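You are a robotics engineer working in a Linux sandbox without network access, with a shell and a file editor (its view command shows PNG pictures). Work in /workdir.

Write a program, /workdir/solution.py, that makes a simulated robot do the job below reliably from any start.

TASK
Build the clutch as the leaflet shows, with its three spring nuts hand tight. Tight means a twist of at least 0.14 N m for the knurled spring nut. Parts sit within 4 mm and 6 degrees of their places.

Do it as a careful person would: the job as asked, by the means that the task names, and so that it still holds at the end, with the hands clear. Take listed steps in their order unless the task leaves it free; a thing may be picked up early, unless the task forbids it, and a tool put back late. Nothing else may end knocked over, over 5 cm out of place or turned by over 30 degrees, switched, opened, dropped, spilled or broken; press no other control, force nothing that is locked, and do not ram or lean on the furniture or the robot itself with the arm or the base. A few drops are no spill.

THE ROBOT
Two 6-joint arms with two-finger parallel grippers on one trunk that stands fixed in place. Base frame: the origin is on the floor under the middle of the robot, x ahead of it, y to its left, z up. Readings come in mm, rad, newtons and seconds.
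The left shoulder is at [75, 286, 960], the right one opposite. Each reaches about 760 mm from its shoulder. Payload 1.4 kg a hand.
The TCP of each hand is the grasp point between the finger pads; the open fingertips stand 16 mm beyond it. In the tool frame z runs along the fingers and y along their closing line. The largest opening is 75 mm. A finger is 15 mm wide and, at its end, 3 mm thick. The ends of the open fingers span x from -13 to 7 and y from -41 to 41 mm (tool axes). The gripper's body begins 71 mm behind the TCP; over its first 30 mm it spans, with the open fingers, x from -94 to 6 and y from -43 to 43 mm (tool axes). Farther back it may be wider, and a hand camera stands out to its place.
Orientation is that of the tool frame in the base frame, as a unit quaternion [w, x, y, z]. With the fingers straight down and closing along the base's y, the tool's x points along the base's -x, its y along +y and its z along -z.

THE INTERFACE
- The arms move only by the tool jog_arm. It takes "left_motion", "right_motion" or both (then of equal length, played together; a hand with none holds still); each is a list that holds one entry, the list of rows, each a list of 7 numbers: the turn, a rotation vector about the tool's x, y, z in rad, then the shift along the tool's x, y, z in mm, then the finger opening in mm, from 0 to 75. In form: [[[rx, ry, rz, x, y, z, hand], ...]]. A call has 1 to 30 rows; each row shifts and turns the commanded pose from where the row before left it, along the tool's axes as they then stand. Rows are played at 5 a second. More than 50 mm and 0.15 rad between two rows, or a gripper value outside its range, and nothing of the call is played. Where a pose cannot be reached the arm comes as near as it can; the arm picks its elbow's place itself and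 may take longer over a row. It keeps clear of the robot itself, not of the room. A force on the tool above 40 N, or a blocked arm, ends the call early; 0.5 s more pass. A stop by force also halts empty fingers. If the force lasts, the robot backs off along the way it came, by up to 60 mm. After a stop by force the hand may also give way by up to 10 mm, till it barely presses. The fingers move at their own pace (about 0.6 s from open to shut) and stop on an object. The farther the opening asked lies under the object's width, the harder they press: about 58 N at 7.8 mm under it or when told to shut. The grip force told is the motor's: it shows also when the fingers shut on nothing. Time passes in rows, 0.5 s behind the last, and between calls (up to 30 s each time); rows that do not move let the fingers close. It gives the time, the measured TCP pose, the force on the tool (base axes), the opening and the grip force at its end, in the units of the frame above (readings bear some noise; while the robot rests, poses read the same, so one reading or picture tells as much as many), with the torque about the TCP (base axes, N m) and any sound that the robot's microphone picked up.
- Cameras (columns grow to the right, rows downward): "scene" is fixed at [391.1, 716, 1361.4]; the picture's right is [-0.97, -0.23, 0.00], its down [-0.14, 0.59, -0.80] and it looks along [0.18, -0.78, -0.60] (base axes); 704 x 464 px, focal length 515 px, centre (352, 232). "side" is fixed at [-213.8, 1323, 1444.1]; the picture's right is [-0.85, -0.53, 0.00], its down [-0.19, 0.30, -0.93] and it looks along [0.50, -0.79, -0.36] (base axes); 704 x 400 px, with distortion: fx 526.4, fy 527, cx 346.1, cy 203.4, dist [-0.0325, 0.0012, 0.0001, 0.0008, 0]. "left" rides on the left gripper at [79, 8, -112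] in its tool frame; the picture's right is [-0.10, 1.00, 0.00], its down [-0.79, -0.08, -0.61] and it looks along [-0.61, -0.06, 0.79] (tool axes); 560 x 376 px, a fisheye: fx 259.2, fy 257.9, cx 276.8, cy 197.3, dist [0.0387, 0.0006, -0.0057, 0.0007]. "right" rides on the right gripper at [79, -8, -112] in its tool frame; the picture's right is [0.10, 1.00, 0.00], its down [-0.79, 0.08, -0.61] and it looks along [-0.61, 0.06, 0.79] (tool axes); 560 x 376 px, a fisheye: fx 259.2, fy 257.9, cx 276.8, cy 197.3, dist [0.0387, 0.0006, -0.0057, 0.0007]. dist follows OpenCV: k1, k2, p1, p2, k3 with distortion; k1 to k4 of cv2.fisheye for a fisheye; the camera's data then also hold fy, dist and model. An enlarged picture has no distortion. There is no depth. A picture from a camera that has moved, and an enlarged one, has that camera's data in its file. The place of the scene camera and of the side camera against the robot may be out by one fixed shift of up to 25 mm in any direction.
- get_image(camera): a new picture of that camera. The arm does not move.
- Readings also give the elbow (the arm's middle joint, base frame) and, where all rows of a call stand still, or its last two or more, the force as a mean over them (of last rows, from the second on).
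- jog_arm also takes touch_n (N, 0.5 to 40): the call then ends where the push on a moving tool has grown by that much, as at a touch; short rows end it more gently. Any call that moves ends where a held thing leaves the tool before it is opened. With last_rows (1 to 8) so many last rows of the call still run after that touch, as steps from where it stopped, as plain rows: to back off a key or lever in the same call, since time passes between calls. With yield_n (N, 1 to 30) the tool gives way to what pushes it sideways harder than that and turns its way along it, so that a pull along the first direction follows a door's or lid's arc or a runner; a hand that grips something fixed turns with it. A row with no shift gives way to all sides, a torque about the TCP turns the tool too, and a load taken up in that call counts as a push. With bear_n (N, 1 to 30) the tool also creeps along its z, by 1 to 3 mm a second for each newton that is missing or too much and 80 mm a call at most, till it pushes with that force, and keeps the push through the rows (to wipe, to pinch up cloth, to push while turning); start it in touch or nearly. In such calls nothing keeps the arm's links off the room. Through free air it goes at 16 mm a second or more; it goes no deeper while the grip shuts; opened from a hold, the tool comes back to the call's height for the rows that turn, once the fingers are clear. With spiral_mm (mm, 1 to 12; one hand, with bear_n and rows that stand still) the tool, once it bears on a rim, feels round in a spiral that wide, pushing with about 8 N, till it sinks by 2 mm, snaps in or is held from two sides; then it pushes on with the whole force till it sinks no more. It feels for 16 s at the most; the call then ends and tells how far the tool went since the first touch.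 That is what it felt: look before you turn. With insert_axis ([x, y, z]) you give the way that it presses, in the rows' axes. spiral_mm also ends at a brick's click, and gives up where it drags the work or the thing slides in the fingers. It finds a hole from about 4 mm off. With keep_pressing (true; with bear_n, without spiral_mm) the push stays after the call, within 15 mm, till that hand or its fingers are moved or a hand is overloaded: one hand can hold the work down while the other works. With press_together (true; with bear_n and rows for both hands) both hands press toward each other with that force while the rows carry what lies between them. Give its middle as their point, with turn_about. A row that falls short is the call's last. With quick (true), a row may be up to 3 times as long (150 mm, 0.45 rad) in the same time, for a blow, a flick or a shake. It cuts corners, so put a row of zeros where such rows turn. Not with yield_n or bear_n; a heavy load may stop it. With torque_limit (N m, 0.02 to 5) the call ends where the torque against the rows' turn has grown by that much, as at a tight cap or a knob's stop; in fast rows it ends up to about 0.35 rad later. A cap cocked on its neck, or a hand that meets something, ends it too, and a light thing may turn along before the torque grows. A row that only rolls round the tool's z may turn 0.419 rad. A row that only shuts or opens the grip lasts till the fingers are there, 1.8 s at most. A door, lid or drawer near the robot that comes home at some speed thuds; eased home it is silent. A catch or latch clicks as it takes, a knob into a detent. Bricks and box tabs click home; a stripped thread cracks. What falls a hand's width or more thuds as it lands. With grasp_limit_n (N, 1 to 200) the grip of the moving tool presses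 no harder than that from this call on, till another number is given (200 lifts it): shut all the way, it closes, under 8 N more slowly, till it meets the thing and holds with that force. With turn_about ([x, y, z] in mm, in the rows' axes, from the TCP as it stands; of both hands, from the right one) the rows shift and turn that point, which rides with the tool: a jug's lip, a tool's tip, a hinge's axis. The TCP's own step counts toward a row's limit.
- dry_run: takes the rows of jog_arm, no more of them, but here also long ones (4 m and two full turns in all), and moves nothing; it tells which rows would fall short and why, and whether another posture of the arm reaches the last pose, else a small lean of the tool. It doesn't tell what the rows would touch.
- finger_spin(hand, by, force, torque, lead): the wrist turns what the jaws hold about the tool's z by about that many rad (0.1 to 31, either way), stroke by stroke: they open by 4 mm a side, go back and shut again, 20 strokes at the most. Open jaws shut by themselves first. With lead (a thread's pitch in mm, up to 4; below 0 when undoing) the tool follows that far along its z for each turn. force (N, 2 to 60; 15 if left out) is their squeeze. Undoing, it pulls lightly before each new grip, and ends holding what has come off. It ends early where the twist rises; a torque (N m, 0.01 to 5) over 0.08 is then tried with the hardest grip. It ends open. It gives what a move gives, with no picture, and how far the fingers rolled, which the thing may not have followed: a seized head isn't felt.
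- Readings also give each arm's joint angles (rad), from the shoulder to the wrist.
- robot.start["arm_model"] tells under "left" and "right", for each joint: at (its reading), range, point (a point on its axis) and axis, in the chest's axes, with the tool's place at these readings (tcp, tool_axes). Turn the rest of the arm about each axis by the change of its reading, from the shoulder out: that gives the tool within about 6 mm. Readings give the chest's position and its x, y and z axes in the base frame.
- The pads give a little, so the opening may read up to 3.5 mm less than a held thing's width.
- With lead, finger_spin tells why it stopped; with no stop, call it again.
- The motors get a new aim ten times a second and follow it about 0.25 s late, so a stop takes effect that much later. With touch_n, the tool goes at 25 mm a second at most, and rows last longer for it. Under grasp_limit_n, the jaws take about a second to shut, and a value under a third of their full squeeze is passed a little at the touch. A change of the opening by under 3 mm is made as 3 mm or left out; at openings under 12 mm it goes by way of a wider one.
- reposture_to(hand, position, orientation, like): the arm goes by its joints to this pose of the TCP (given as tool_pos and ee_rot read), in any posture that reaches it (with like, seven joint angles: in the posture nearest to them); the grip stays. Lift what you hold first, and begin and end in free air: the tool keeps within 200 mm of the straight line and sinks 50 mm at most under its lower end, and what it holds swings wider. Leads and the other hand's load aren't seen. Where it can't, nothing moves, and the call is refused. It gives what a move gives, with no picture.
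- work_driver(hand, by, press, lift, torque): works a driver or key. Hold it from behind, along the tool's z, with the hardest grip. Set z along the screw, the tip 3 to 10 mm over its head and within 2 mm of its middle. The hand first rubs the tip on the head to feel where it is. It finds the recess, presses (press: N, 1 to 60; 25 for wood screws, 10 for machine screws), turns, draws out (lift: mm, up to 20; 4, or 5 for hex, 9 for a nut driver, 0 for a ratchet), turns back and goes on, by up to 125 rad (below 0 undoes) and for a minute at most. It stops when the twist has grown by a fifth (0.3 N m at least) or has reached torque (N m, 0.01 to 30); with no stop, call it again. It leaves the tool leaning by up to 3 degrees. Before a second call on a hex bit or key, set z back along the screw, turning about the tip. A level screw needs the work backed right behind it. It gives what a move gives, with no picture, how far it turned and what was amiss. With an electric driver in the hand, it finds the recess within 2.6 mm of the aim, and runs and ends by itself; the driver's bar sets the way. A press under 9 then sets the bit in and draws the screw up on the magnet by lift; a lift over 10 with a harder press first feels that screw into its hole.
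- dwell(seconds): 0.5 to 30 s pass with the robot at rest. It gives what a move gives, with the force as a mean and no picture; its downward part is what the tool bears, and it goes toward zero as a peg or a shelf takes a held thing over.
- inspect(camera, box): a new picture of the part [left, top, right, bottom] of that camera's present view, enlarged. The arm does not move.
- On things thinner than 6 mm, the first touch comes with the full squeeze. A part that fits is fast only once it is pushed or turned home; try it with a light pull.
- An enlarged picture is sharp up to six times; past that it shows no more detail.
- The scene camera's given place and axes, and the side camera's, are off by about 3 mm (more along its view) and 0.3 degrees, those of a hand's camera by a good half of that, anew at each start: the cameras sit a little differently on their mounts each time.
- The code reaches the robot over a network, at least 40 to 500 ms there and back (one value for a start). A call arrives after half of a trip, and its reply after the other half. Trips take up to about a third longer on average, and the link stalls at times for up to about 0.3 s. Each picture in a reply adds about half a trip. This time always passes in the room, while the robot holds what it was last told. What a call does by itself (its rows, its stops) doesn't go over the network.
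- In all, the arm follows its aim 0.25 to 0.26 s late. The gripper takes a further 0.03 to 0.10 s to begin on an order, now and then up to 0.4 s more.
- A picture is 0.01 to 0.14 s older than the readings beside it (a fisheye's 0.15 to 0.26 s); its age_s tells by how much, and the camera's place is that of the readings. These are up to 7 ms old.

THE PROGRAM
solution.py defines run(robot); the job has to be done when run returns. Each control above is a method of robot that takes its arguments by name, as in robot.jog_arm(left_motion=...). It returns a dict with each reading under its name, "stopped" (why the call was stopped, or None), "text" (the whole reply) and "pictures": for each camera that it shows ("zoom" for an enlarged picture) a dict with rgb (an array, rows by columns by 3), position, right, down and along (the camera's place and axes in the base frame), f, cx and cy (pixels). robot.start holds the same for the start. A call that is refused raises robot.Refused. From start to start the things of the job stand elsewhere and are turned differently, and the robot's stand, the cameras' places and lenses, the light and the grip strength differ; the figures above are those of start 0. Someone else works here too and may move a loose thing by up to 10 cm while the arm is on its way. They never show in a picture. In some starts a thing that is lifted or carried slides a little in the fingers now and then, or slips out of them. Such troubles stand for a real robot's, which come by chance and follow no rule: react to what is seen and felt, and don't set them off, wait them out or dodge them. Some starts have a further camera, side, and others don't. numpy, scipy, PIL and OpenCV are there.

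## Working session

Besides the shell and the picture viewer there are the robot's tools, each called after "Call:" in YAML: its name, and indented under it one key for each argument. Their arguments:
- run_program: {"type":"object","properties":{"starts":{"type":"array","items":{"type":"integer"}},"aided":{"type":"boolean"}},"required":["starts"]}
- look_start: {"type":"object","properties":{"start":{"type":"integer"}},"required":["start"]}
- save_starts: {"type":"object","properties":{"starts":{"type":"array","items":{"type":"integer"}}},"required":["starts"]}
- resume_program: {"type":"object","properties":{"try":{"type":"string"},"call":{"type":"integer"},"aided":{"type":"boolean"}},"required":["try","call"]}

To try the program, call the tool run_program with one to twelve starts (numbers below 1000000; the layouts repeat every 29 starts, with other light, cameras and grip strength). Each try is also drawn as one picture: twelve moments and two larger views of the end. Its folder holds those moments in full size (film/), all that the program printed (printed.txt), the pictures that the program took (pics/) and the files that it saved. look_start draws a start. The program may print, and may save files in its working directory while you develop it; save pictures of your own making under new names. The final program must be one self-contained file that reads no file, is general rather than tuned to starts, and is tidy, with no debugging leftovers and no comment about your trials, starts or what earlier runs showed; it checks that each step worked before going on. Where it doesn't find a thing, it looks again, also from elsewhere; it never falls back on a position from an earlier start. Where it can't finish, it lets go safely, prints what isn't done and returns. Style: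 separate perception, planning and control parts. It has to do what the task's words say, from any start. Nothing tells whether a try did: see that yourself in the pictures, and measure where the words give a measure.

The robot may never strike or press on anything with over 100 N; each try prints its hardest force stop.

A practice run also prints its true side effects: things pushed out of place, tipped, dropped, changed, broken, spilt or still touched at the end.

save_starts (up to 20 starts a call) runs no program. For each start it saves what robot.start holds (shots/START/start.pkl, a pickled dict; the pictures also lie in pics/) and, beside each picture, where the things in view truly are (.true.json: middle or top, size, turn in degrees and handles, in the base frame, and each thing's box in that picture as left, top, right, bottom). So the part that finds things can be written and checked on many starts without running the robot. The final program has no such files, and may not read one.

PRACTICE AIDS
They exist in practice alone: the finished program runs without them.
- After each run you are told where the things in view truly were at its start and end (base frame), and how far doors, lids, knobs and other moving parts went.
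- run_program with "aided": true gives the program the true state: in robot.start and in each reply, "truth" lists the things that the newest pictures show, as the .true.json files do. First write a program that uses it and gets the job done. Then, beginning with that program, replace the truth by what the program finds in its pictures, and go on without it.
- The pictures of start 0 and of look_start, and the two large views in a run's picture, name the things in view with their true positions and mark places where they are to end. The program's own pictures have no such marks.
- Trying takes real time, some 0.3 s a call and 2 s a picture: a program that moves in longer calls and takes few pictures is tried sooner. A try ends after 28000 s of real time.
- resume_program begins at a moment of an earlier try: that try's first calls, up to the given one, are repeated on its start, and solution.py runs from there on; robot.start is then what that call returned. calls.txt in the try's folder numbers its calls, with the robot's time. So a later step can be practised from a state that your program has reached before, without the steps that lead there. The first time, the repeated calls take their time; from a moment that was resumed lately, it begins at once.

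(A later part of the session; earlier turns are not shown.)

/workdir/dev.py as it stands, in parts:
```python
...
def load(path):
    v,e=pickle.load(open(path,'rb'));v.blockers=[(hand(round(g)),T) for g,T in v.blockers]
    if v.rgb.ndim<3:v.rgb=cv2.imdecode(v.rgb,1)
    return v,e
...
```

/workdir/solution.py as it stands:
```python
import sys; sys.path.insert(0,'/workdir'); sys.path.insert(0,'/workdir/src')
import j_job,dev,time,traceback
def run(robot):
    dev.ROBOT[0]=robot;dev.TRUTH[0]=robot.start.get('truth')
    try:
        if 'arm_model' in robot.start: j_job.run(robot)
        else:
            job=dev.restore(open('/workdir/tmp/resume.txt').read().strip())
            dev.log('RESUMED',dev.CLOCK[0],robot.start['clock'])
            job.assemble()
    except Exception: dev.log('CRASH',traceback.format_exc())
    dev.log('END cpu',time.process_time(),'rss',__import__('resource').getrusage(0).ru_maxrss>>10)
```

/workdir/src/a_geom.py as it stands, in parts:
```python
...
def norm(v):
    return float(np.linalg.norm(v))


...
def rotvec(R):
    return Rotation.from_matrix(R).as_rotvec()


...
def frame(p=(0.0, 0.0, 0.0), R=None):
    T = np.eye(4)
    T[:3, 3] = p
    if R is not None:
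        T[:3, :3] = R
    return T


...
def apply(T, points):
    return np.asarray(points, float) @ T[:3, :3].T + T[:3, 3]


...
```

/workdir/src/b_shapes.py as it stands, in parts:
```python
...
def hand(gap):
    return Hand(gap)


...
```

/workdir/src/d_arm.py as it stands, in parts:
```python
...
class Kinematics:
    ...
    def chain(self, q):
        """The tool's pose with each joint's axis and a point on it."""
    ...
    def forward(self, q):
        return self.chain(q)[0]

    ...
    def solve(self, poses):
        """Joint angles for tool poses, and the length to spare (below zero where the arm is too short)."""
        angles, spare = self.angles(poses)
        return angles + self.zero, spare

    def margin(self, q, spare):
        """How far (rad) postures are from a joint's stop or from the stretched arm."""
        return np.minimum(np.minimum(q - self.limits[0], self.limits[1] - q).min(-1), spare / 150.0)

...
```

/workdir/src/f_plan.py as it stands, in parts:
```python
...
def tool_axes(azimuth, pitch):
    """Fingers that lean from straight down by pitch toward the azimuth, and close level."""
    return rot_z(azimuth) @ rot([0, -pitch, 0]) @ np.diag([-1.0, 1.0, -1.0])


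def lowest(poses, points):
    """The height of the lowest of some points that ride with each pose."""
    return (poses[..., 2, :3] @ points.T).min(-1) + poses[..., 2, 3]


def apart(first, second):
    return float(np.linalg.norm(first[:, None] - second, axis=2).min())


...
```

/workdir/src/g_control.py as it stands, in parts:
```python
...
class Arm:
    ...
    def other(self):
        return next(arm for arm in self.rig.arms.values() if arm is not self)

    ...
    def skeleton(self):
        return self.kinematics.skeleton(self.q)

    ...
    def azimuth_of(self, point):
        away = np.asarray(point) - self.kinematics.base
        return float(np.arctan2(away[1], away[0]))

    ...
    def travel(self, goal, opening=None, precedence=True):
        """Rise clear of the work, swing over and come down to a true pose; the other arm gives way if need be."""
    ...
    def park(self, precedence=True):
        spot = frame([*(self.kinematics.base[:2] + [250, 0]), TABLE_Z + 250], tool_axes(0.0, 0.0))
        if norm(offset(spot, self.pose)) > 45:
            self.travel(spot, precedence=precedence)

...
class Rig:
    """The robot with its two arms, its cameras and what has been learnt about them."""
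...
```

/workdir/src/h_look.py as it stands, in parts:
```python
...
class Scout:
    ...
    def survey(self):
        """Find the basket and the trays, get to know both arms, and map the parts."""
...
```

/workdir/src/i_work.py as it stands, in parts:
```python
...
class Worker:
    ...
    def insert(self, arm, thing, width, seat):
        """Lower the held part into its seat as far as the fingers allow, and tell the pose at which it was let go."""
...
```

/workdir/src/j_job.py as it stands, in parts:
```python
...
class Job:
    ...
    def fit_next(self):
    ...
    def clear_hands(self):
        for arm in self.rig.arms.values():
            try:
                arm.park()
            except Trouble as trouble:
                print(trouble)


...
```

```bash
cd /workdir && ./T 026 | cut -c1-520; python3 - <<'E'
import pickle
s=pickle.load(open('shots/0/start.pkl','rb'))
print([k for k in s if k not in('pictures',)])
print({k:v for k,v in s['arm_model']['right'].items()})
E
```

```text
026_start116 cp 3 1601 cpu 135.16 rss 211 | [0]130s friction slipped out of left hand; [0]199s reposture_to was refused: it found no way there; nothing mov x2; [0]202s right arm did not get to its goal; [0]202s reposture_to was refused: it found no way there; nothing mov; [0]243s fingers did not get around friction; [3]579s steel has not gone home; [3]693s fingers did not get around steel x10; [3]1595s steel cannot be gripped; [3]1595s steel could not be fitted
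026_start120 cp 4 322 cpu 52.68 rss 207 | [4]285s friction cannot be gripped x12; [4]314s friction could not be fitted
026_start121 cp 15 2047 cpu 109.46 rss 206 | [15]1759s BLOCKED
026_start122 cp 15 1947 cpu 118.29 rss 204 | [9]666s setdown
026_start125 cp 15 2457 cpu 175.97 rss 208 | [-]133s SURVEYED missing ['spring']; [0]173s friction slipped out of left hand; [9]804s cup has swung round in left hand; [9]827s cup had to be laid down; [12]1108s setdown; [12]1118s right arm did not get to its goal; [12]1136s setdown; [12]1145s right arm did not get to its goal; [12]1163s setdown; [12]1173s right arm did not get to its goal; [12]1190s setdown; [12]1200s right arm did not get to its goal; [12]1218s setdown; [12]1227s right arm did not get to its goal
026_start126 cp 15 1869 cpu 114.17 rss 202 | [4]329s friction cannot be gripped x4; [9]660s setdown
026_start127 cp 15 2137 cpu 128.36 rss 215 | [-]116s SURVEYED missing ['nut']; [5]403s lifter is no longer where it was; [5]432s setdown; [15]1729s nut moved as fingers came down; [15]1750s setdown; [15]1758s nut is no longer where it was; [15]1786s setdown
026_start130 cp 15 2841 cpu 185.94 rss 212 | [9]778s part in hand cannot be seen x10; [11]1604s spring is no longer where it was; [12]1754s BLOCKED x2; [13]1897s BLOCKED
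026_start133 cp 14 1367 cpu 111.64 rss 212 | [7]593s BLOCKED; [14]1367s CRASH; [14]RecursionError:s RecursionError: maximum recursion depth exceeded
026_start135 cp 15 2054 cpu 113.01 rss 205 | [15]1674s BLOCKED x3
026_start140 cp 15 1846 cpu 113.51 rss 212 | 
026_start141 cp 5 674 cpu 82.55 rss 204 | [-]141s SURVEYED missing ['lifter']; [0]167s friction slipped out of left hand; [5]663s no lifter was found
['stopped', 'text', 'clock', 'left_tool_pos', 'left_ee_rot', 'left_wrist_force', 'left_wrist_torque', 'left_finger_gap', 'left_grasp_force', 'left_joint angles', 'left_elbow', 'right_tool_pos', 'right_ee_rot', 'right_wrist_force', 'right_wrist_torque', 'right_finger_gap', 'right_grasp_force', 'right_joint angles', 'right_elbow', 'chest position', 'chest axes', 'arm_model']
{'at': [0.03403, 0.11746, 0.0, 1.55474, 1.46974, 1.56713, 0.03578], 'range': [[-2.58309, 3.01942], [-1.53589, 2.05949], [0.0, 0.0], [0.03491, 3.05433], [-1.53589, 1.53589], [0.03491, 3.10669], [-2.05949, 2.05949]], 'point': [[60.0, -300.0, -40.9], [80.0, -299.3, 0.0], [80.0, -299.3, 0.0], [110.9, -298.2, 262.2], [360.6, -289.7, 297.1], [400.0, -288.4, 223.1], [360.5, -289.6, 187.8]], 'axis': [[0.0, 0.0, 1.0], [-0.0341, 0.9994, 0.0], [0.0, 0.0, 0.0], [-0.0341, 0.9994, 0.0], [-0.0341, 0.9994, 0.0], [-0.9994, -0.0341, 0.0003], [-0.0005, 0.0036, -1.0]], 'slides': [False, False, False, False, False, False, False], 'tcp': [316.5, -289.1, 56.8], 'tool_axes': [[-1.0, 0.0017, 0.0005], [0.0017, 1.0, 0.0036], [-0.0005, 0.0036, -1.0]]}
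```

```bash
cd /workdir && cat > tmp/exp28.py <<'E'
import sys; sys.path.insert(0,'/workdir'); sys.path.insert(0,'/workdir/src')
import j_job,dev,time,traceback,os,pickle
from j_job import *
def row(a,b):
    s=inv(a)@b;return [*map(float,rotvec(s[:3,:3])),*map(float,s[:3,3]),40.0]
def probe(robot):
    job=Job(robot);rig=job.rig;R,Lf=rig.arms['right'],rig.arms['left'];rng=np.random.default_rng(0);out=[]
    def ask(arm,goal,tag):
        q=arm.kinematics.solve(np.array([arm.command,goal]))[0]
        ps=[arm.command]+[arm.kinematics.forward(q[0]+t*(q[1]-q[0])) for t in(.25,.5,.75)]+[goal]
        try: t=robot.dry_run(**{arm.name+'_motion':[[row(a,b) for a,b in zip(ps,ps[1:])]]})['text']
        except robot.Refused as e: t='REFUSED '+str(e)
        out.append((tag,arm.name,goal,arm.kinematics.solve(goal)[0],arm.other.q.copy(),t))
        if len(out)<4:log(t)
    def sample(arm,lo,hi):
        while True:
            p=rng.uniform(lo,hi);g=frame(p,tool_axes(arm.azimuth_of(p)+rad(rng.uniform(-110,110)),rad(rng.uniform(-40,75))))
            if arm.kinematics.margin(*arm.kinematics.solve(g))>0.05 and lowest(g,hand(30).corners.reshape(-1,3))>735:return g
    Lf.travel(frame([200,560,1000],tool_axes(rad(55),0)));R.park()
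    for i in range(700):ask(R,sample(R,[150,-520,755],[440,80,900]),'body')
    pickle.dump(out,open('probe.pkl','wb'))
    for p,az,pi in(([560,0,830],-30,35),([480,60,900],-10,10),([420,100,950],-60,0),([600,-20,830],-60,50),([450,-50,780],-40,20)):
        Lf.travel(frame(p,tool_axes(rad(az),rad(pi))),precedence=False);n=0
        while n<110:
            g=sample(R,[300,-330,770],[680,80,1050])
            if 60<apart(R.kinematics.skeleton(R.kinematics.solve(g)[0]),Lf.skeleton)<190:ask(R,g,'arm');n+=1
    pickle.dump(out,open('probe.pkl','wb'))
def nuts(robot):
    job=Job(robot);job.scout.survey();w=job.world
    def seat(shape):
        stud=next(s for s in STUDS if all(norm(p[:2,3]-s[:2])>10 for o,p in w.built));return frame([*stud[:2],NUT_START])
    job.planner.seat=seat
    LEAFLET[:]=LEAFLET[-3:]+LEAFLET[:-3]
    for i in range(3):job.fit_next()
    job.clear_hands()
def run(robot):
    dev.ROBOT[0]=robot;dev.TRUTH[0]=robot.start.get('truth');n=int(os.getcwd().split('start')[-1])
    try: (probe if n==200 else nuts)(robot)
    except Exception: dev.log('CRASH',traceback.format_exc())
    dev.log('END cpu',time.process_time())
E
cp tmp/exp28.py solution.py; python3 -c "
for s in (126,135,140,130,133,121,122,116,120,125,127,141):print(s,s%29,end='; ')"; grep -h "strokes" runs/026_*/log.txt | awk '{print $4,$6,$8}' | sort | uniq -c; grep "strokes" runs/026_*/log.txt | awk '{print substr($1,10,8),$7,$9}' | tr '\n' ';'; df -h /workdir | tail -1
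```

```text
126 10; 135 19; 140 24; 130 14; 133 17; 121 5; 122 6; 116 0; 120 4; 125 9; 127 11; 141 25;       3 left 10 90
      2 left 15 90
      1 left 20 90
      2 left 30 90
      1 left 45 90
      1 left 50 80
      2 left 50 90
      1 left 55 65
      1 left 55 90
      2 left 65 90
      1 right 25 90
      2 right 35 90
      1 right 40 90
      2 right 45 90
      1 right 50 90
      2 right 55 90
      1 right 65 90
start121 stroke ;start121 stroke ;start121 stroke ;start122 stroke ;start122 stroke ;start122 stroke ;start125 stroke ;start125 stroke ;start125 stroke ;start125 stroke ;start126 stroke ;start126 stroke ;start126 stroke ;start127 stroke ;start127 stroke ;start127 stroke ;start130 stroke ;start130 stroke ;start130 stroke ;start133 stroke ;start135 stroke ;start135 stroke ;start135 stroke ;start140 65 90;start140 stroke ;start140 stroke ;/dev/vda        252G  6.8G   75G   9% /
```

Call:
run_program:
  starts: [200,155,164,169]
  aided: true

```text
start 200: the program ran to its end; ended at 564 s after 1260 calls; force stops 0; side effects: none; picture: runs/028_start200/film.png
truly, at the start (base frame, mm): clutch basket middle [566.0, -2.0, 786.0], turned -90.0 degrees; friction plate middle [451.0, 187.0, 760.0], turned -89.0 degrees; steel plate middle [448.0, 337.0, 759.0], turned -89.0 degrees; friction plate middle [598.0, 340.0, 760.0], turned -89.0 degrees; steel plate middle [601.0, 190.0, 759.0], turned -89.0 degrees; friction plate middle [620.0, -190.0, 760.0], turned -90.0 degrees; clutch lifter middle [479.0, -326.0, 759.0], turned -30.0 degrees; pressure plate middle [615.0, -372.0, 770.0], turned -39.0 degrees; spring cup middle [406.0, -175.0, 760.0], turned -52.0 degrees; clutch spring middle [458.0, -125.0,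 765.0], turned -79.0 degrees; spring cup middle [484.0, -387.0, 760.0], turned -138.0 degrees; clutch spring middle [408.0, -227.0, 765.0], turned -39.0 degrees; spring cup middle [510.0, -285.0, 760.0], turned -90.0 degrees; clutch spring middle [505.0, -206.0, 765.0], turned -112.0 degrees; knurled spring nut middle [423.0, -112.0, 751.0], turned -114.0 degrees; knurled spring nut middle [436.0, -330.0, 755.0], turned -34.0 degrees
truly, at the end (base frame, mm): clutch basket middle [566.0, -2.0, 786.0], turned -90.0 degrees; friction plate middle [451.0, 187.0, 760.0], turned -89.0 degrees; steel plate middle [448.0, 337.0, 759.0], turned -89.0 degrees; friction plate middle [598.0, 340.0, 760.0], turned -89.0 degrees; steel plate middle [601.0, 190.0, 759.0], turned -89.0 degrees; friction plate middle [620.0, -190.0, 760.0], turned -90.0 degrees; clutch lifter middle [479.0, -326.0, 759.0], turned -30.0 degrees; pressure plate middle [615.0, -372.0, 770.0], turned -39.0 degrees; spring cup middle [406.0, -175.0, 760.0], turned -52.0 degrees; clutch spring middle [458.0, -125.0, 765.0], turned -79.0 degrees; spring cup middle [484.0, -387.0, 760.0], turned -138.0 degrees; clutch spring middle [408.0, -227.0, 765.0], turned -39.0 degrees; spring cup middle [510.0, -285.0, 760.0], turned -90.0 degrees; clutch spring middle [505.0, -206.0, 765.0], turned -112.0 degrees; knurled spring nut middle [423.0, -112.0, 751.0], turned -114.0 degrees; knurled spring nut middle [436.0, -330.0, 755.0], turned -34.0 degrees

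start 155: the program ran to its end; ended at 1175 s after 528 calls; force stops 0; side effects: none; picture: runs/028_start155/film.png
truly, at the start (base frame, mm): clutch basket middle [600.0, -50.0, 786.0], turned -90.0 degrees; friction plate middle [517.0, 140.0, 760.0], turned -92.0 degrees; steel plate middle [521.0, 290.0, 759.0], turned -92.0 degrees; friction plate middle [671.0, 285.0, 760.0], turned -92.0 degrees; steel plate middle [667.0, 135.0, 759.0], turned -92.0 degrees; friction plate middle [670.0, -240.0, 760.0], turned -90.0 degrees; clutch lifter middle [532.0, -299.0, 759.0], turned 79.0 degrees; pressure plate middle [670.0, -390.0, 770.0], turned -90.0 degrees; spring cup middle [555.0, -144.0, 751.0], turned -8.0 degrees; clutch spring middle [447.0, -162.0, 756.0], turned 10.0 degrees; spring cup middle [574.0, -253.0, 760.0], turned 162.0 degrees; clutch spring middle [589.0, -382.0, 765.0], turned -66.0 degrees; spring cup middle [571.0, -322.0, 760.0], turned 118.0 degrees; clutch spring middle [468.0, -430.0, 765.0], turned 114.0 degrees; knurled spring nut middle [480.0, -215.0, 755.0], turned -90.0 degrees; knurled spring nut middle [468.0, -302.0, 755.0], turned 178.0 degrees
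truly, at the end (base frame, mm): clutch basket middle [600.0, -50.0, 786.0], turned -90.0 degrees; friction plate middle [517.0, 140.0, 760.0], turned -92.0 degrees; steel plate middle [521.0, 290.0, 759.0], turned -92.0 degrees; friction plate middle [671.0, 285.0, 760.0], turned -92.0 degrees; steel plate middle [667.0, 135.0, 759.0], turned -92.0 degrees; friction plate middle [670.0, -240.0, 760.0], turned -90.0 degrees; clutch lifter middle [532.0, -299.0, 759.0], turned 79.0 degrees; pressure plate middle [670.0, -390.0, 770.0], turned -90.0 degrees; spring cup middle [555.0, -144.0, 751.0], turned -8.0 degrees; clutch spring middle [447.0, -162.0, 756.0], turned 10.0 degrees; spring cup middle [574.0, -253.0, 760.0], turned 162.0 degrees; clutch spring middle [589.0, -382.0, 765.0], turned -66.0 degrees; spring cup middle [571.0, -322.0, 760.0], turned 118.0 degrees; clutch spring middle [468.0, -430.0, 765.0], turned 114.0 degrees; knurled spring nut middle [624.0, -50.0, 829.0], turned -62.0 degrees; knurled spring nut middle [588.0, -71.0, 829.0], turned -141.0 degrees

start 164: the program ran to its end; ended at 1037 s after 484 calls; force stops 0; side effects: none; picture: runs/028_start164/film.png
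truly, at the start (base frame, mm): clutch basket middle [560.0, -119.0, 786.0], turned -176.0 degrees; friction plate middle [395.0, 61.0, 760.0], turned -88.0 degrees; steel plate middle [389.0, 211.0, 759.0], turned -88.0 degrees; friction plate middle [539.0, 217.0, 760.0], turned -88.0 degrees; steel plate middle [545.0, 67.0, 759.0], turned -88.0 degrees; friction plate middle [552.0, -295.0, 760.0], turned -91.0 degrees; clutch lifter middle [423.0, -497.0, 759.0], turned 136.0 degrees; pressure plate middle [540.0, -469.0, 768.0], turned 5.0 degrees; spring cup middle [400.0, -210.0, 751.0], turned -159.0 degrees; clutch spring middle [429.0, -263.0, 765.0], turned 168.0 degrees; spring cup middle [361.0, -429.0, 760.0], turned 130.0 degrees; clutch spring middle [403.0, -425.0, 765.0], turned -74.0 degrees; spring cup middle [414.0, -338.0, 760.0], turned 60.0 degrees; clutch spring middle [401.0, -387.0, 765.0], turned -91.0 degrees; knurled spring nut middle [363.0, -267.0, 755.0], turned -91.0 degrees; knurled spring nut middle [359.0, -309.0, 755.0], turned 95.0 degrees
truly, at the end (base frame, mm): clutch basket middle [560.0, -119.0, 786.0], turned -176.0 degrees; friction plate middle [395.0, 61.0, 760.0], turned -88.0 degrees; steel plate middle [389.0, 211.0, 759.0], turned -88.0 degrees; friction plate middle [539.0, 217.0, 760.0], turned -88.0 degrees; steel plate middle [545.0, 67.0, 759.0], turned -88.0 degrees; friction plate middle [552.0, -295.0, 760.0], turned -91.0 degrees; clutch lifter middle [423.0, -497.0, 759.0], turned 136.0 degrees; pressure plate middle [540.0, -469.0, 768.0], turned 5.0 degrees; spring cup middle [400.0, -210.0, 751.0], turned -159.0 degrees; clutch spring middle [429.0, -263.0, 765.0], turned 168.0 degrees; spring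 cup middle [361.0, -429.0, 760.0], turned 130.0 degrees; clutch spring middle [403.0, -425.0, 765.0], turned -74.0 degrees; spring cup middle [414.0, -338.0, 760.0], turned 60.0 degrees; clutch spring middle [401.0, -387.0, 765.0], turned -91.0 degrees; knurled spring nut middle [562.0, -142.0, 829.0], turned -68.0 degrees; knurled spring nut middle [580.0, -105.0, 829.0], turned -180.0 degrees

start 169: the program ran to its end; ended at 1307 s after 519 calls; force stops 0; side effects: none; picture: runs/028_start169/film.png
truly, at the start (base frame, mm): clutch basket middle [508.0, 110.0, 786.0], turned -14.0 degrees; friction plate middle [470.0, 290.0, 760.0], turned -90.0 degrees; steel plate middle [470.0, 440.0, 759.0], turned -90.0 degrees; friction plate middle [620.0, 440.0, 760.0], turned -90.0 degrees; steel plate middle [620.0, 290.0, 759.0], turned -90.0 degrees; friction plate middle [620.0, -90.0, 760.0], turned -90.0 degrees; clutch lifter middle [437.0, -299.0, 759.0], turned 92.0 degrees; pressure plate middle [620.0, -240.0, 770.0], turned -90.0 degrees; spring cup middle [372.0, -109.0, 751.0], turned 92.0 degrees; clutch spring middle [411.0, -31.0, 765.0], turned 35.0 degrees; spring cup middle [433.0, -202.0, 760.0], turned -111.0 degrees; clutch spring middle [536.0, -294.0, 765.0], turned 168.0 degrees; spring cup middle [530.0, -224.0, 760.0], turned -64.0 degrees; clutch spring middle [470.0, -185.0, 765.0], turned -90.0 degrees; knurled spring nut middle [513.0, -77.0, 755.0], turned 44.0 degrees; knurled spring nut middle [437.0, -141.0, 755.0], turned -2.0 degrees
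truly, at the end (base frame, mm): clutch basket middle [508.0, 110.0, 786.0], turned -14.0 degrees; friction plate middle [470.0, 290.0, 760.0], turned -90.0 degrees; steel plate middle [470.0, 440.0, 759.0], turned -90.0 degrees; friction plate middle [620.0, 440.0, 760.0], turned -90.0 degrees; steel plate middle [620.0, 290.0, 759.0], turned -90.0 degrees; friction plate middle [620.0, -90.0, 760.0], turned -90.0 degrees; clutch lifter middle [437.0, -299.0, 759.0], turned 92.0 degrees; pressure plate middle [620.0, -240.0, 770.0], turned -90.0 degrees; spring cup middle [372.0, -109.0, 751.0], turned 92.0 degrees; clutch spring middle [411.0, -31.0, 765.0], turned 35.0 degrees; spring cup middle [433.0, -202.0, 760.0], turned -111.0 degrees; clutch spring middle [536.0, -294.0, 765.0], turned 168.0 degrees; spring cup middle [530.0, -224.0, 760.0], turned -64.0 degrees; clutch spring middle [470.0, -185.0, 765.0], turned -90.0 degrees; knurled spring nut middle [514.0, 133.0, 829.0], turned 79.0 degrees; knurled spring nut middle [485.0, 103.0, 829.0], turned 40.0 degrees
```

```bash
cd /workdir && head -c 1500 runs/028_start200/log.txt; echo; for s in 155 164 169; do echo == $s; grep "strokes\|  tighten\|TIGHT\|TROUBLE\|BLOCKED\|SURVEYED\|TRUTH tightened\|TRUTH run" runs/028_start$s/log.txt | sed -e 's/TRUTH tightened.*z/   z/' -e 's/TRUTH run down.*z/rd z/' | cut -c1-100 | awk '{ $1="";$2=""; printf "%s%s", ($0 ~ /   z|^  z/ ? "" : "\n"), $0}'; done
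```

```text
   3 c1 travel left lag [ 0.4  0.1 -1.4] [ 0.2 -0.1 -0.5] r 295
   5 c2 travel right lag [ 1.7  0.6 -1.3] [-0.1  0.3 -0.2] r 252
   5 c2 every row is in reach
   5 c2 every row is in reach
   5 c2 every row is in reach
 312 c4 travel left lag [ 0.4 -1.6  5.3] [ 0.1 -0.3 -0.1] r 584
 363 c6 travel left lag [-0.4 -0.6 -1.2] [-0.1 -0.  -0.2] r 483
 413 c7 travel left lag [ 0.   1.9 -1.5] [ 0.1 -0.   0.2] r 411
 464 c8 travel left lag [-0.  -0.9  2.2] [-0.1 -0.3  0.1] r 628
 517 c10 travel left lag [-1.  -1.6  4.7] [-0.5  0.  -0.3] r 524
 517 c10 END cpu 6.75

== 155

  strokes right pitch 55 stroke 90
  rd z', [822.0, 835.0], 'yaw', -58.0)
  tighten [0.21 0.18 0.27 0.16 0.18] idle [0.03 0.08 0. 0.02 0.06]  z', [822.0, 835.0], 'yaw', -62.0)
  tighten [0.08 0.22 0.29 0.2 0.34] idle [0.03 0.08 0. 0.02 0.06]  z', [822.0, 835.0], 'yaw', -62.0)
  TIGHT True
  strokes right pitch 50 stroke 90
  TROUBLE the fingers did not get around the knurled spring nut
  TIGHT False
  strokes right pitch 50 stroke 90
  rd z', [822.0, 835.0], 'yaw', -62.0)
  tighten [0.22 0.17 0.26 0.17 0.09] idle [ 0.06 0.09 -0. 0.08 0.08]  z', [822.0, 835.0], 'yaw', -62.0)
  tighten [0.16 0.11 0.26 0.29 0.13] idle [ 0.06 0.09 -0. 0.08 0.08]  z', [822.0, 835.0], 'yaw', -62.0)
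  TIGHT True
  strokes right pitch 45 stroke 90
  rd z', [822.0, 835.0], 'yaw', -141.0)
  tighten [0.21 0.13 0.25 0.21 0.11] idle [0.06 0.01 0.03 0.04 0.05]  z', [822.0, 835.0], 'yaw', -141.0)
  tighten [0.29 0.12 0.31 0.18 0.06] idle [0.06 0.01 0.03 0.04 0.05]  z', [822.0, 835.0], 'yaw', -141.0)
  TIGHT True== 164

  strokes right pitch 35 stroke 90
  rd z', [822.0, 835.0], 'yaw', -58.0)
  tighten [0.13 0.26 0.28 0.1 0.19] idle [0.01 0.02 0.03 0.07 0.07]  z', [822.0, 835.0], 'yaw', -68.0)
  tighten [0.19 0.29 0.28 0.07 0.21] idle [0.01 0.02 0.03 0.07 0.07]  z', [822.0, 835.0], 'yaw', -68.0)
  TIGHT True
  strokes right pitch 40 stroke 90
  rd z', [822.0, 835.0], 'yaw', -180.0)
  tighten [0.27 0.1 0.27 0.24 0.09] idle [-0.01 0.04 0.03 0.05 0.03]  z', [822.0, 835.0], 'yaw', -180.0)
  tighten [0.25 0.09 0.38 0.21 0.08] idle [-0.01 0.04 0.03 0.05 0.03]  z', [822.0, 835.0], 'yaw', -180.0)
  TIGHT True
  strokes right pitch 30 stroke 90
  rd z', [822.0, 835.0], 'yaw', -68.0)
  tighten [0.16 0.25 0.2 0.22 0.23] idle [ 0. -0.01 0.07 0.01 0.05]  z', [822.0, 835.0], 'yaw', -68.0)
  tighten [0.2 0.3 0.18 0.18 0.18] idle [ 0. -0.01 0.07 0.01 0.05]  z', [822.0, 835.0], 'yaw', -68.0)
  TIGHT True== 169

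  TROUBLE the knurled spring nut is no longer where it was
  strokes left pitch 20 stroke 90
  rd z', [822.0, 835.0], 'yaw', 87.0)
  tighten [0.12 0.21 0.12 0.03 0.2 ] idle [0.03 0.06 0.04 0.04 0.05]  z', [822.0, 835.0], 'yaw', 79.0)
  tighten [0.01 0.24 0.16 0.02 0.31] idle [0.03 0.06 0.04 0.04 0.05]  z', [822.0, 835.0], 'yaw', 79.0)
  TIGHT True
  strokes left pitch 15 stroke 90
  rd z', [822.0, 835.0], 'yaw', 50.0)
  tighten [0.16 0.21 0.13 0.08 0.28] idle [0.05 0.05 0.03 0.01 0.05]  z', [822.0, 835.0], 'yaw', 40.0)
  tighten [-0.04 0.2 0.14 0.04 0.19] idle [0.05 0.05 0.03 0.01 0.05]  z', [822.0, 835.0], 'yaw', 40.0)
  tighten [0.06 0.24 0.17 0.03 0.18] idle [0.05 0.05 0.03 0.01 0.05]  z', [822.0, 835.0], 'yaw', 40.0)
  tighten [0.02 0.23 0.1 0.1 0.22] idle [0.05 0.05 0.03 0.01 0.05]  z', [822.0, 835.0], 'yaw', 40.0)
  TIGHT True
  strokes left pitch 30 stroke 90
  rd z', [822.0, 835.0], 'yaw', 79.0)
  tighten [0.05 0.27 0.13 0.09 0.22] idle [ 0.11 0.04 0.07 -0.02 0.01]  z', [822.0, 835.0], 'yaw', 79.0)
  tighten [-0.01 0.22 0.16 0.11 0.11] idle [ 0.11 0.04 0.07 -0.02 0.01]  z', [822.0, 835.0], 'yaw', 79.0)
  tighten [0.01 0.2 0.17 0.05 0.3 ] idle [ 0.11 0.04 0.07 -0.02 0.01]  z', [822.0, 835.0], 'yaw', 79.0)
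  tighten [-0.07 0.3 0.13 0.14 0.34] idle [ 0.11 0.04 0.07 -0.02 0.01]  z', [822.0, 835.0], 'yaw', 79.0)
  TIGHT True
```

```bash
cd /workdir && ls -d runs/027*; for d in runs/027*; do grep -v "travel\|settle" $d/log.txt | cut -c1-150 | tail -n +3 | head -60; done | head -90
```

```text
runs/027_start125
1769 c1176 #1 right tray q 0.77 162 innov [ 0.5  0.1 -0.8] [ 0.1 -0.1  0.1] sur 3
1769 c1177 #2 right nut q 0.57 115 innov [-0.  -0.2  0.7] [-0.2  0.6  0. ] ribs 0.00 3.00 sur 1
1769 c1177 MOVE knurled spring nut [ 383.3 -225.2  749. ] tilt 0.0 yaw -0.0 right cost 0.24 pitch 35 rest False
1773 c1179 #3 right nut q 0.58 121 innov [-1.9 -1.   1.6] [0.1 0.  0. ] ribs 0.87 3.87 sur 1
1775 c1181 #4 right nut q 0.61 130 innov [ 0.2 -0.2  0.1] [-0.3  0.3  0. ] ribs 2.08 5.96 sur 1
1783 c1188   lower -0.2,0.0,-16.9/-1 -1.2,-0.8,-14.4/1 0.4,-0.3,-8.7/1 -0.7,0.5,-2.5/-1 -0.8,0.3,-1.3/1 -1.1,-0.1,-0.3/1 turn [ 0.2  0.1 -0. ]
1783 c1189 #5 right nut q 0.65 132 innov [-0.1  0.5 -0.1] [-0.2  0.4 -0. ] ribs 3.01 8.97 sur 1
1785 c1190   TRUTH before grip (array([ 0.1,  2. , -0.6]), 'tilt', 0, 'believed 0', 'z', [749.0, 762.0], 'yaw', -86.0)
1787 c1191 grip 18.00 expected 18.30
1789 c1193 #6 right nut q 0.78 91 innov [ 1.   0.2 -0.4] [ 0.1  0.3 -0. ] sur 0
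1789 c1193 in hand [-1.4 -0.1 -0. ] [ 0.1  0.3 -0. ]
1789 c1193 placing [-20.8 -12.   88.2] tilt 0.0 yaw 30.0 pitch 35 cost 0.13
1801 c1197 #7 right basket q 0.64 494 innov [-0.9  0.3  0. ] [-0.2  0.   0.1] sur 2
1801 c1198 #8 right nut q 0.73 91 innov [ 0.2  0.5 -0.3] [-0.2  0.4 -0. ] sur 0
1801 c1199 #9 left basket q 0.64 515 innov [ 0.8  0.2 -0.1] [ 0. -0.  0.] sur 1
1801 c1199 #10 left nut q 0.73 96 innov [ 0.3  0.7 -0.5] [ 0.1 -0.2  0. ] sur 2
1811 c1208 #11 right basket q 0.67 481 innov [ 1.  -0.8  0.4] [-0.1  0.  -0.2] sur 2
1811 c1209 #12 right nut q 0.73 91 innov [-0.  0.  0.] [-0.   0.2  0. ] sur 0
1811 c1210 #13 left basket q 0.64 500 innov [-0.1 -0.1 -0.1] [-0.   0.1 -0. ] sur 1
1811 c1210 #14 left nut q 0.72 97 innov [-0.1  0.1 -0.2] [ 0.1 -0.1 -0. ] sur 1
1811 c1210   lined [ 0.7 -0.1  1.6] [-0.2  0.1 -0.2]
1815 c1213 #15 right basket q 0.67 481 innov [ 0.1  0.3 -0.4] [-0. -0.  0.] sur 1
1815 c1214 #16 right nut q 0.73 91 innov [-0. -0.  0.] [-0.1  0.1 -0. ] sur 0
1815 c1214   lined [-0.4  0.2 -1.5] [-0.   0.1  0.1]
1823 c1221   lower -0.4,0.2,-10.8/-5 -0.5,-0.4,-11.2/-2 0.7,0.2,-7.9/-2 -0.7,-0.9,-8.3/1 -0.0,-0.3,-3.6/-1 -0.6,0.1,-3.1/2 -0.3,-0.2,-3.0/4 -0.0,-0.1,
1823 c1222   TRUTH lowered (array([-0.3,  0. ,  0.9]), 'tilt', 0, 'believed 0', 'z', [828.0, 841.0], 'yaw', -39.0)
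1826 c1223 release [-20.7 -11.1  88.1] tilt 0.3 yaw -9.5
1833 c1228 #17 left basket q 0.61 519 innov [-0.  -0.1 -0.1] [-0.   0.  -0.1] sur 0
1833 c1229 #18 right basket q 0.62 502 innov [ 0.8 -1.2  0.5] [-0.   0.1 -0.1] sur 2
1833 c1229 seated ['#19', '#20'] 0.73(88,t1) 0.73(88,t1) [-20.9 -12.   87.5] tilt 0.9 yaw -9.5
1833 c1230   TRUTH seated (array([-0.3,  0.2,  0.2]), 'tilt', 0, 'believed 0', 'z', [828.0, 841.0], 'yaw', -80.0)
1833 c1230 strokes left pitch 10 stroke 90
1843 c1233 #21 left basket q 0.69 539 innov [-0.5 -0.6 -0.2] [-0.   0.1 -0.1] sur 1
1843 c1234 #22 left nut q 0.60 118 innov [-1.3 -0.5  2.6] [ 0.2 -0.7  0. ] ribs 0.00 8.97 sur 3
1846 c1236 #23 left basket q 0.67 510 innov [0.3 0.5 0.1] [ 0.1  0.  -0.1] sur 1
1846 c1237 #24 left nut q 0.60 120 innov [-1.2 -0.3  1.8] [ 0.2 -0.6 -0. ] ribs 0.00 8.97 sur 2
1852 c1242   lower 0.6,-0.7,-19.7/0 -1.1,0.7,-16.7/2 -0.5,-0.0,-11.8/2 1.1,-0.3,-4.2/-1 -1.1,-0.5,-2.2/2 0.3,-0.7,0.9/0 turn [-0.2 -0.1  0.1]
1852 c1243 #25 left basket q 0.65 465 innov [ 0.2 -0.4 -0.1] [-0.  0. -0.] sur 1
1852 c1244 #26 left nut q 0.58 121 innov [-0.7 -0.2  0.8] [ 0.1 -0.3  0. ] ribs -1.80 7.17 sur 1
1862 c1247   stroke 87 [1.5 2.3 1.1] [0.1 0.6 0.3]
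1871 c1249   stroke 174 [-1.   0.7 -0.1] [-0.1  0.5 -0. ]
1878 c1250   stroke 261 [-1.1  1.1 -0. ] [0.  0.4 0.3]
1886 c1252   stroke 348 [ 0.1  0.4 -0.5] [ 0.   0.2 -0.1]
1893 c1253   stroke 435 [2.7 0.3 1.4] [-0.1 -0.   0. ]
1903 c1256   stroke 522 [-0.1 -0.8  4.3] [ 0.1 -0.4  0.2]
1912 c1259   stroke 609 [-1.5  0.4 -1.7] [-0.1  0.4 -0.1]
1923 c1263   stroke 696 [1.3 1.3 2.3] [-0.1  0.1  0.4]
1932 c1266   stroke 783 [0.4 1.3 0.2] [ 0.1 -0.1  0.1]
1939 c1267   stroke 870 [-0.2 -0.3 -0. ] [ 0.1 -0.1  0.1]
1947 c1268   stroke 957 [-0.4  0.1  0.2] [ 0.1 -0.1 -0.1]
1954 c1269   stroke 1044 [-0.8  0.9  0.6] [ 0.2  0.  -0. ]
1961 c1270   stroke 1131 [1.2 0.2 2.2] [-0.  -0.3 -0. ]
1969 c1272   stroke 1218 [-0.9  0.2 -1.8] [0.3 0.1 0.1]
1977 c1273   stroke 1305 [-1.   0.   1.5] [0.2 0.  0. ]
1984 c1274   stroke 1392 [-1.  -0.3  0.9] [0.1 0.1 0.1]
1991 c1275   stroke 1479 [-1.   0.2  1.4] [-0.   0.2 -0. ]
1998 c1276   stroke 1566 [-0.8 -0.4  0.7] [0.2 0.2 0.1]
2006 c1277   stroke 1653 [-1.3  0.2 -0.8] [-0.   0.2  0.1]
2013 c1278   stroke 1740 [-1.3 -0.5 -0. ] [-0.   0.4  0. ]
2020 c1279   stroke 1827 [-1.4 -0.1  0. ] [-0.1  0.3  0.1]
```

```bash
cd /workdir && python3 - <<'E'
import sys,pickle,re,collections;sys.path[:0]=['/workdir','/workdir/src']
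from g_control import *
out=pickle.load(open('runs/028_start200/probe.pkl','rb'))
c=collections.Counter((o[0],re.sub(r'[-\d.]+','N',o[5])[:170]) for o in out)
for k,v in c.most_common(14):print(v,k)
E
```

```text
570 ('body', 'every row is in reach')
402 ('arm', 'every row is in reach')
109 ('arm', 'right hand would fall short: row N (row N: the arm would meet the other arm; short by N mm and N rad; no clear posture reaches the last pose from here; it does with the t')
67 ('body', "right hand would fall short: row N (row N: the arm would meet the robot's body; short by N mm and N rad; no clear posture reaches the last pose from here; it does with th")
50 ('body', "right hand would fall short: row N (row N: the arm would meet the robot's body; short by N mm and N rad; no clear posture reaches the last pose from here)")
11 ('arm', 'right hand would fall short: row N, N (row N: the arm would meet the other arm; short by N mm and N rad; another posture of the arm reaches the last pose)')
9 ('body', "right hand would fall short: row N, N (row N: the arm would meet the robot's body; short by N mm and N rad; no clear posture reaches the last pose from here)")
9 ('arm', 'right hand would fall short: row N, N (row N: the arm would meet the other arm; short by N mm and N rad; no clear posture reaches the last pose from here; it does with th')
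5 ('arm', 'right hand would fall short: row N (row N: the arm would meet the other arm; short by N mm and N rad; no clear posture reaches the last pose from here)')
5 ('arm', 'right hand would fall short: row N (row N: the arm would meet the other arm; short by N mm and N rad; another posture of the arm reaches the last pose)')
5 ('arm', 'right hand would fall short: row N, N (row N: the arm would meet the other arm; short by N mm and N rad; no clear posture reaches the last pose from here)')
3 ('arm', "right hand would fall short: row N (row N: the arm would meet the robot's body; short by N mm and N rad; no clear posture reaches the last pose from here; it does with th")
2 ('body', "right hand would fall short: row N, N (row N: the arm would meet the robot's body; short by N mm and N rad; no clear posture reaches the last pose from here; it does with")
2 ('body', "right hand would fall short: row N (row N: the arm would meet the robot's body; short by N mm and N rad; another posture of the arm reaches the last pose)")
```

```bash
cd /workdir && grep -v "travel\|settle\|stroke \|basket q\|nut q" runs/027_start125/log.txt | tail -n +14 | cut -c6-120 | awk 'NR<=8 || /TRUTH/' | head -34; echo; grep "felt" runs/028_start169/log.txt | head -15 | cut -c6-120
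```

```text
c1223 release [-20.7 -11.1  88.1] tilt 0.3 yaw -9.5
c1229 seated ['#19', '#20'] 0.73(88,t1) 0.73(88,t1) [-20.9 -12.   87.5] tilt 0.9 yaw -9.5
c1230   TRUTH seated (array([-0.3,  0.2,  0.2]), 'tilt', 0, 'believed 0', 'z', [828.0, 841.0], 'yaw', -80.0)
c1242   lower 0.6,-0.7,-19.7/0 -1.1,0.7,-16.7/2 -0.5,-0.0,-11.8/2 1.1,-0.3,-4.2/-1 -1.1,-0.5,-2.2/2 0.3,-0.7,0.9/0 
c1286   TRUTH run down (array([-0. ,  0.3, -5.7]), 'tilt', 0, 'believed 1', 'z', [822.0, 835.0], 'yaw', -10.0)
c1297 X 0 (-10.0, 822.0) -12:-10.0 T0.00 F0 g27.7 -24:-10.0 T0.03 F0 g27.7 -35:-10.0 T0.01 F0 g27.7 -47:-10.0 T0.00
c1314 X 14 (-10.0, 822.0) -11:-10.0 T0.03 F13 g18.5 -24:-10.0 T0.01 F11 g18.0 -35:-10.0 T0.08 F12 g18.0 -47:-10.0 T
c1328 X 14 (-10.0, 822.0) -11:-10.0 T0.06 F11 g18.5 -24:-10.0 T-0.02 F9 g18.0 -35:-10.0 T0.07 F9 g18.3 -47:-10.0 T0

c170     felt -11.6 27.40 [ 0.04 -0.03  0.03] [ 1.2 -0.9 -0.6]
c171     felt -23.8 27.40 [0.02 0.04 0.05] [ 3.  -0.9  1.2]
c172     felt -35.7 27.40 [ 0.01 -0.01  0.05] [-3.2  1.3  0.4]
c173     felt -47.4 27.40 [-0.02  0.01  0.04] [2.  0.  0.9]
c174     felt -59.8 27.40 [-0.05 -0.02  0.06] [-6.3  0.6 -0.2]
c178     felt -10.6 17.60 [0.01 0.   0.16] [-3.1  1.6  1.3]
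c179     felt -21.8 17.60 [ 0.04 -0.01  0.27] [ 0.8 -0.3 -0.7]
c180     felt -34.4 18.00 [-0.04 -0.01  0.16] [-2.4  1.5 -1. ]
c181     felt -47.1 17.60 [-0.09  0.02  0.07] [ 0.7 -0.3  0.9]
c182     felt -57.5 17.60 [-0.06 -0.02  0.25] [-1.7  0.8  0.1]
c188     felt -11.1 17.60 [-0.1  -0.06  0.05] [-2.2  1.2  0.3]
c189     felt -22.0 17.60 [-0.01 -0.06  0.3 ] [-2.9  0.7 -0.2]
c190     felt -34.6 18.00 [-0.05  0.02  0.2 ] [-2.4 -0.1  1. ]
c191     felt -47.3 17.60 [-0.07 -0.01  0.06] [ 0.3  0.8 -0.3]
c192     felt -57.8 17.60 [ 0.   -0.01  0.36] [ 0.4 -0.6  0.7]
```

```bash
cd /workdir && cat > tmp/probefit.py <<'E'
import sys,pickle,re,collections;sys.path[:0]=['/workdir','/workdir/src']
from g_control import *
class FR: pass
r=FR();r.start=pickle.load(open('/workdir/shots/26/start.pkl','rb'));rig=Rig(r);K=rig.arms['right'].kinematics;KL=rig.arms['left'].kinematics
out=pickle.load(open('/workdir/runs/028_start200/probe.pkl','rb'))
B=[o for o in out if o[0]=='body'];y=np.array(["body" in o[5] for o in B]);G=np.array([o[2] for o in B]);Q=np.array([o[3] for o in B])
if __name__=='__main__':
  res=[]
  for p in itertools.product((-100,-70,-44,0,50,90),(0,),(0,-60,-110,-160,-210,-250)):
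    P=G[:,:3,:3]@np.array(p,float)+G[:,:3,3]
    for nm,f in (('r',np.linalg.norm((P-K.base)[:,:2],axis=1)),('x',P[:,0]),('trunk',np.linalg.norm(P[:,:2],axis=1)),('d',np.linalg.norm(P-K.base,axis=1))):
        res.append((min(((f<t)!=y).sum() for t in f),nm,p,f[y].max().round(),f[~y].min().round(),(f[~y]<f[y].max()).sum()))
  for x in sorted(res)[:6]:print(x)
  for j in range(6):print(j,np.round(deg(np.percentile(Q[y,j],[0,5,50,95,100]))),np.round(deg(np.percentile(Q[~y,j],[0,5,50,95,100]))))
  A=[o for o in out if o[0]=='arm' and 'body' not in o[5]];ya=np.array(['other arm' in o[5] for o in A]);d=np.array([apart(K.skeleton(o[3]),KL.skeleton(o[4])) for o in A])
  for lo in range(60,190,10):m=(d>=lo)&(d<lo+10);print(lo,ya[m].sum(),m.sum(),end='; ')
E
python3 tmp/probefit.py
```

```text
(np.int64(81), 'x', (-44, 0, -110), np.float64(277.0), np.float64(108.0), np.int64(172))
(np.int64(82), 'x', (-44, 0, -160), np.float64(280.0), np.float64(89.0), np.int64(202))
(np.int64(82), 'x', (0, 0, -110), np.float64(259.0), np.float64(99.0), np.int64(159))
(np.int64(82), 'x', (0, 0, -60), np.float64(264.0), np.float64(128.0), np.int64(164))
(np.int64(84), 'x', (0, 0, -160), np.float64(262.0), np.float64(66.0), np.int64(182))
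(np.int64(87), 'trunk', (-44, 0, -160), np.float64(543.0), np.float64(99.0), np.int64(468))
0 [-97. -53.  57.  88.  97.] [-84. -47.  14.  59.  83.]
1 [-49. -34.  10.  46.  57.] [-58. -14.  22.  54.  73.]
2 [ 76.  93. 145. 168. 172.] [ 44.  70. 121. 156. 172.]
3 [-73. -15.  30.  62.  85.] [-82. -27.  41.  73.  85.]
4 [ 30.  55.  97. 147. 157.] [ 23.  47.  89. 132. 162.]
5 [-109.  -88.    7.   96.  113.] [-114.  -95.    4.   96.  115.]
60 24 30; 70 22 37; 80 26 35; 90 27 45; 100 19 40; 110 9 38; 120 11 47; 130 3 32; 140 0 55; 150 3 53; 160 1 44; 170 0 49; 180 0 42; 
```

```bash
cd /workdir && grep " X " runs/027_start125/log.txt | cut -c12-330 | sed -e 's/ F[0-9]* g[0-9.]*//g'; grep -c . runs/027_start125/log.txt; cat > tmp/pf2.py <<'E'
import sys;sys.path.insert(0,'/workdir/tmp')
from probefit import *
import matplotlib
E
python3 - <<'E'
import sys;sys.path.insert(0,'/workdir/tmp')
from probefit import *
im=np.full((900,1400,3),255,np.uint8)
def px(p,o):return (int(o+350-(p[1]+200)*.9),int(800-p[0]*1.6))
for g,q,b in zip(G,Q,y):
    T,_,pts=K.chain(q);w=apply(g,K.wrist)
    for o,p in((0,pts[3]),(700,apply(g,(-44,0,-110)))):cv2.circle(im,px(p,o),3,(0,0,255) if b else (0,160,0),-1)
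for o in(0,700):cv2.circle(im,px(K.base,o),8,(0,0,0),2);cv2.circle(im,px((0,0),o),8,(0,0,0),2)
cv2.imwrite('tmp/o.png',cv2.resize(im,None,fx=.7,fy=.7,interpolation=cv2.INTER_AREA))
E
```

```text
X 0 (-10.0, 822.0) -12:-10.0 T0.00 -24:-10.0 T0.03 -35:-10.0 T0.01 -47:-10.0 T0.00 open (-10.0, 822.0)
X 14 (-10.0, 822.0) -11:-10.0 T0.03 -24:-10.0 T0.01 -35:-10.0 T0.08 -47:-10.0 T0.07 open (-10.0, 822.0)
X 14 (-10.0, 822.0) -11:-10.0 T0.06 -24:-10.0 T-0.02 -35:-10.0 T0.07 -47:-10.0 T0.03 open (-10.0, 822.0)
X 20 (-10.0, 822.0) -11:-11.0 T0.06 -24:-11.0 T-0.03 -35:-12.0 T0.15 -47:-17.0 T0.11 open (-17.0, 822.0)
X 20 (-17.0, 822.0) -11:-17.0 T0.15 -23:-17.0 T0.05 -35:-17.0 T0.17 -47:-19.0 T0.10 open (-19.0, 822.0)
X 26 (-19.0, 822.0) -10:-26.0 T0.18 -22:-36.0 T0.21 -35:-38.0 T0.18 -47:-38.0 T-0.04 open (-38.0, 822.0)
X 26 (-38.0, 822.0) -12:-38.0 T0.10 -22:-39.0 T0.19 -34:-48.0 T0.28 -45:-58.0 T0.29 open (-59.0, 822.0)
X 32 (-59.0, 822.0) -10:-59.0 T0.20 -22:-60.0 T0.17 -35:-61.0 T0.07 -46:-61.0 T0.21 open (-61.0, 822.0)
X 32 (-61.0, 822.0) -10:-62.0 T0.19 -21:-71.0 T0.29 -34:-72.0 T0.17 -47:-72.0 T0.00 open (-72.0, 822.0)
X 40 (-72.0, 822.0) -11:-72.0 T0.06 -22:-73.0 T0.23 -35:-73.0 T0.17 -47:-73.0 T0.07 open (-73.0, 822.0)
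X 40 (-73.0, 822.0) -11:-73.0 T0.04 -22:-74.0 T0.23 -35:-74.0 T0.21 -47:-75.0 T0.10 open (-75.0, 822.0)
X 48 (-75.0, 822.0) -11:-75.0 T0.15 -22:-75.0 T0.18 -33:-82.0 T0.35 -46:-83.0 T0.21 open (-83.0, 822.0)
X 55 (-83.0, 822.0) -9:-88.0 T0.30 -22:-89.0 T0.16 -35:-89.0 T0.07 -45:-95.0 T0.36 open (-95.0, 822.0)
X 55 (-95.0, 822.0) -10:-96.0 T0.30 -21:-105.0 T0.40 -34:-107.0 T0.34 -47:-107.0 T0.05 open (-107.0, 822.0)
X 55 (-107.0, 822.0) -11:-107.0 T0.04 -21:-108.0 T0.33 -33:-112.0 T0.38 -46:-113.0 T0.16 open (-113.0, 822.0)
X 55 (-113.0, 822.0) -10:-113.0 T0.17 -22:-113.0 T0.15 -33:-118.0 T0.42 -46:-121.0 T0.29 open (-121.0, 822.0)
142
```

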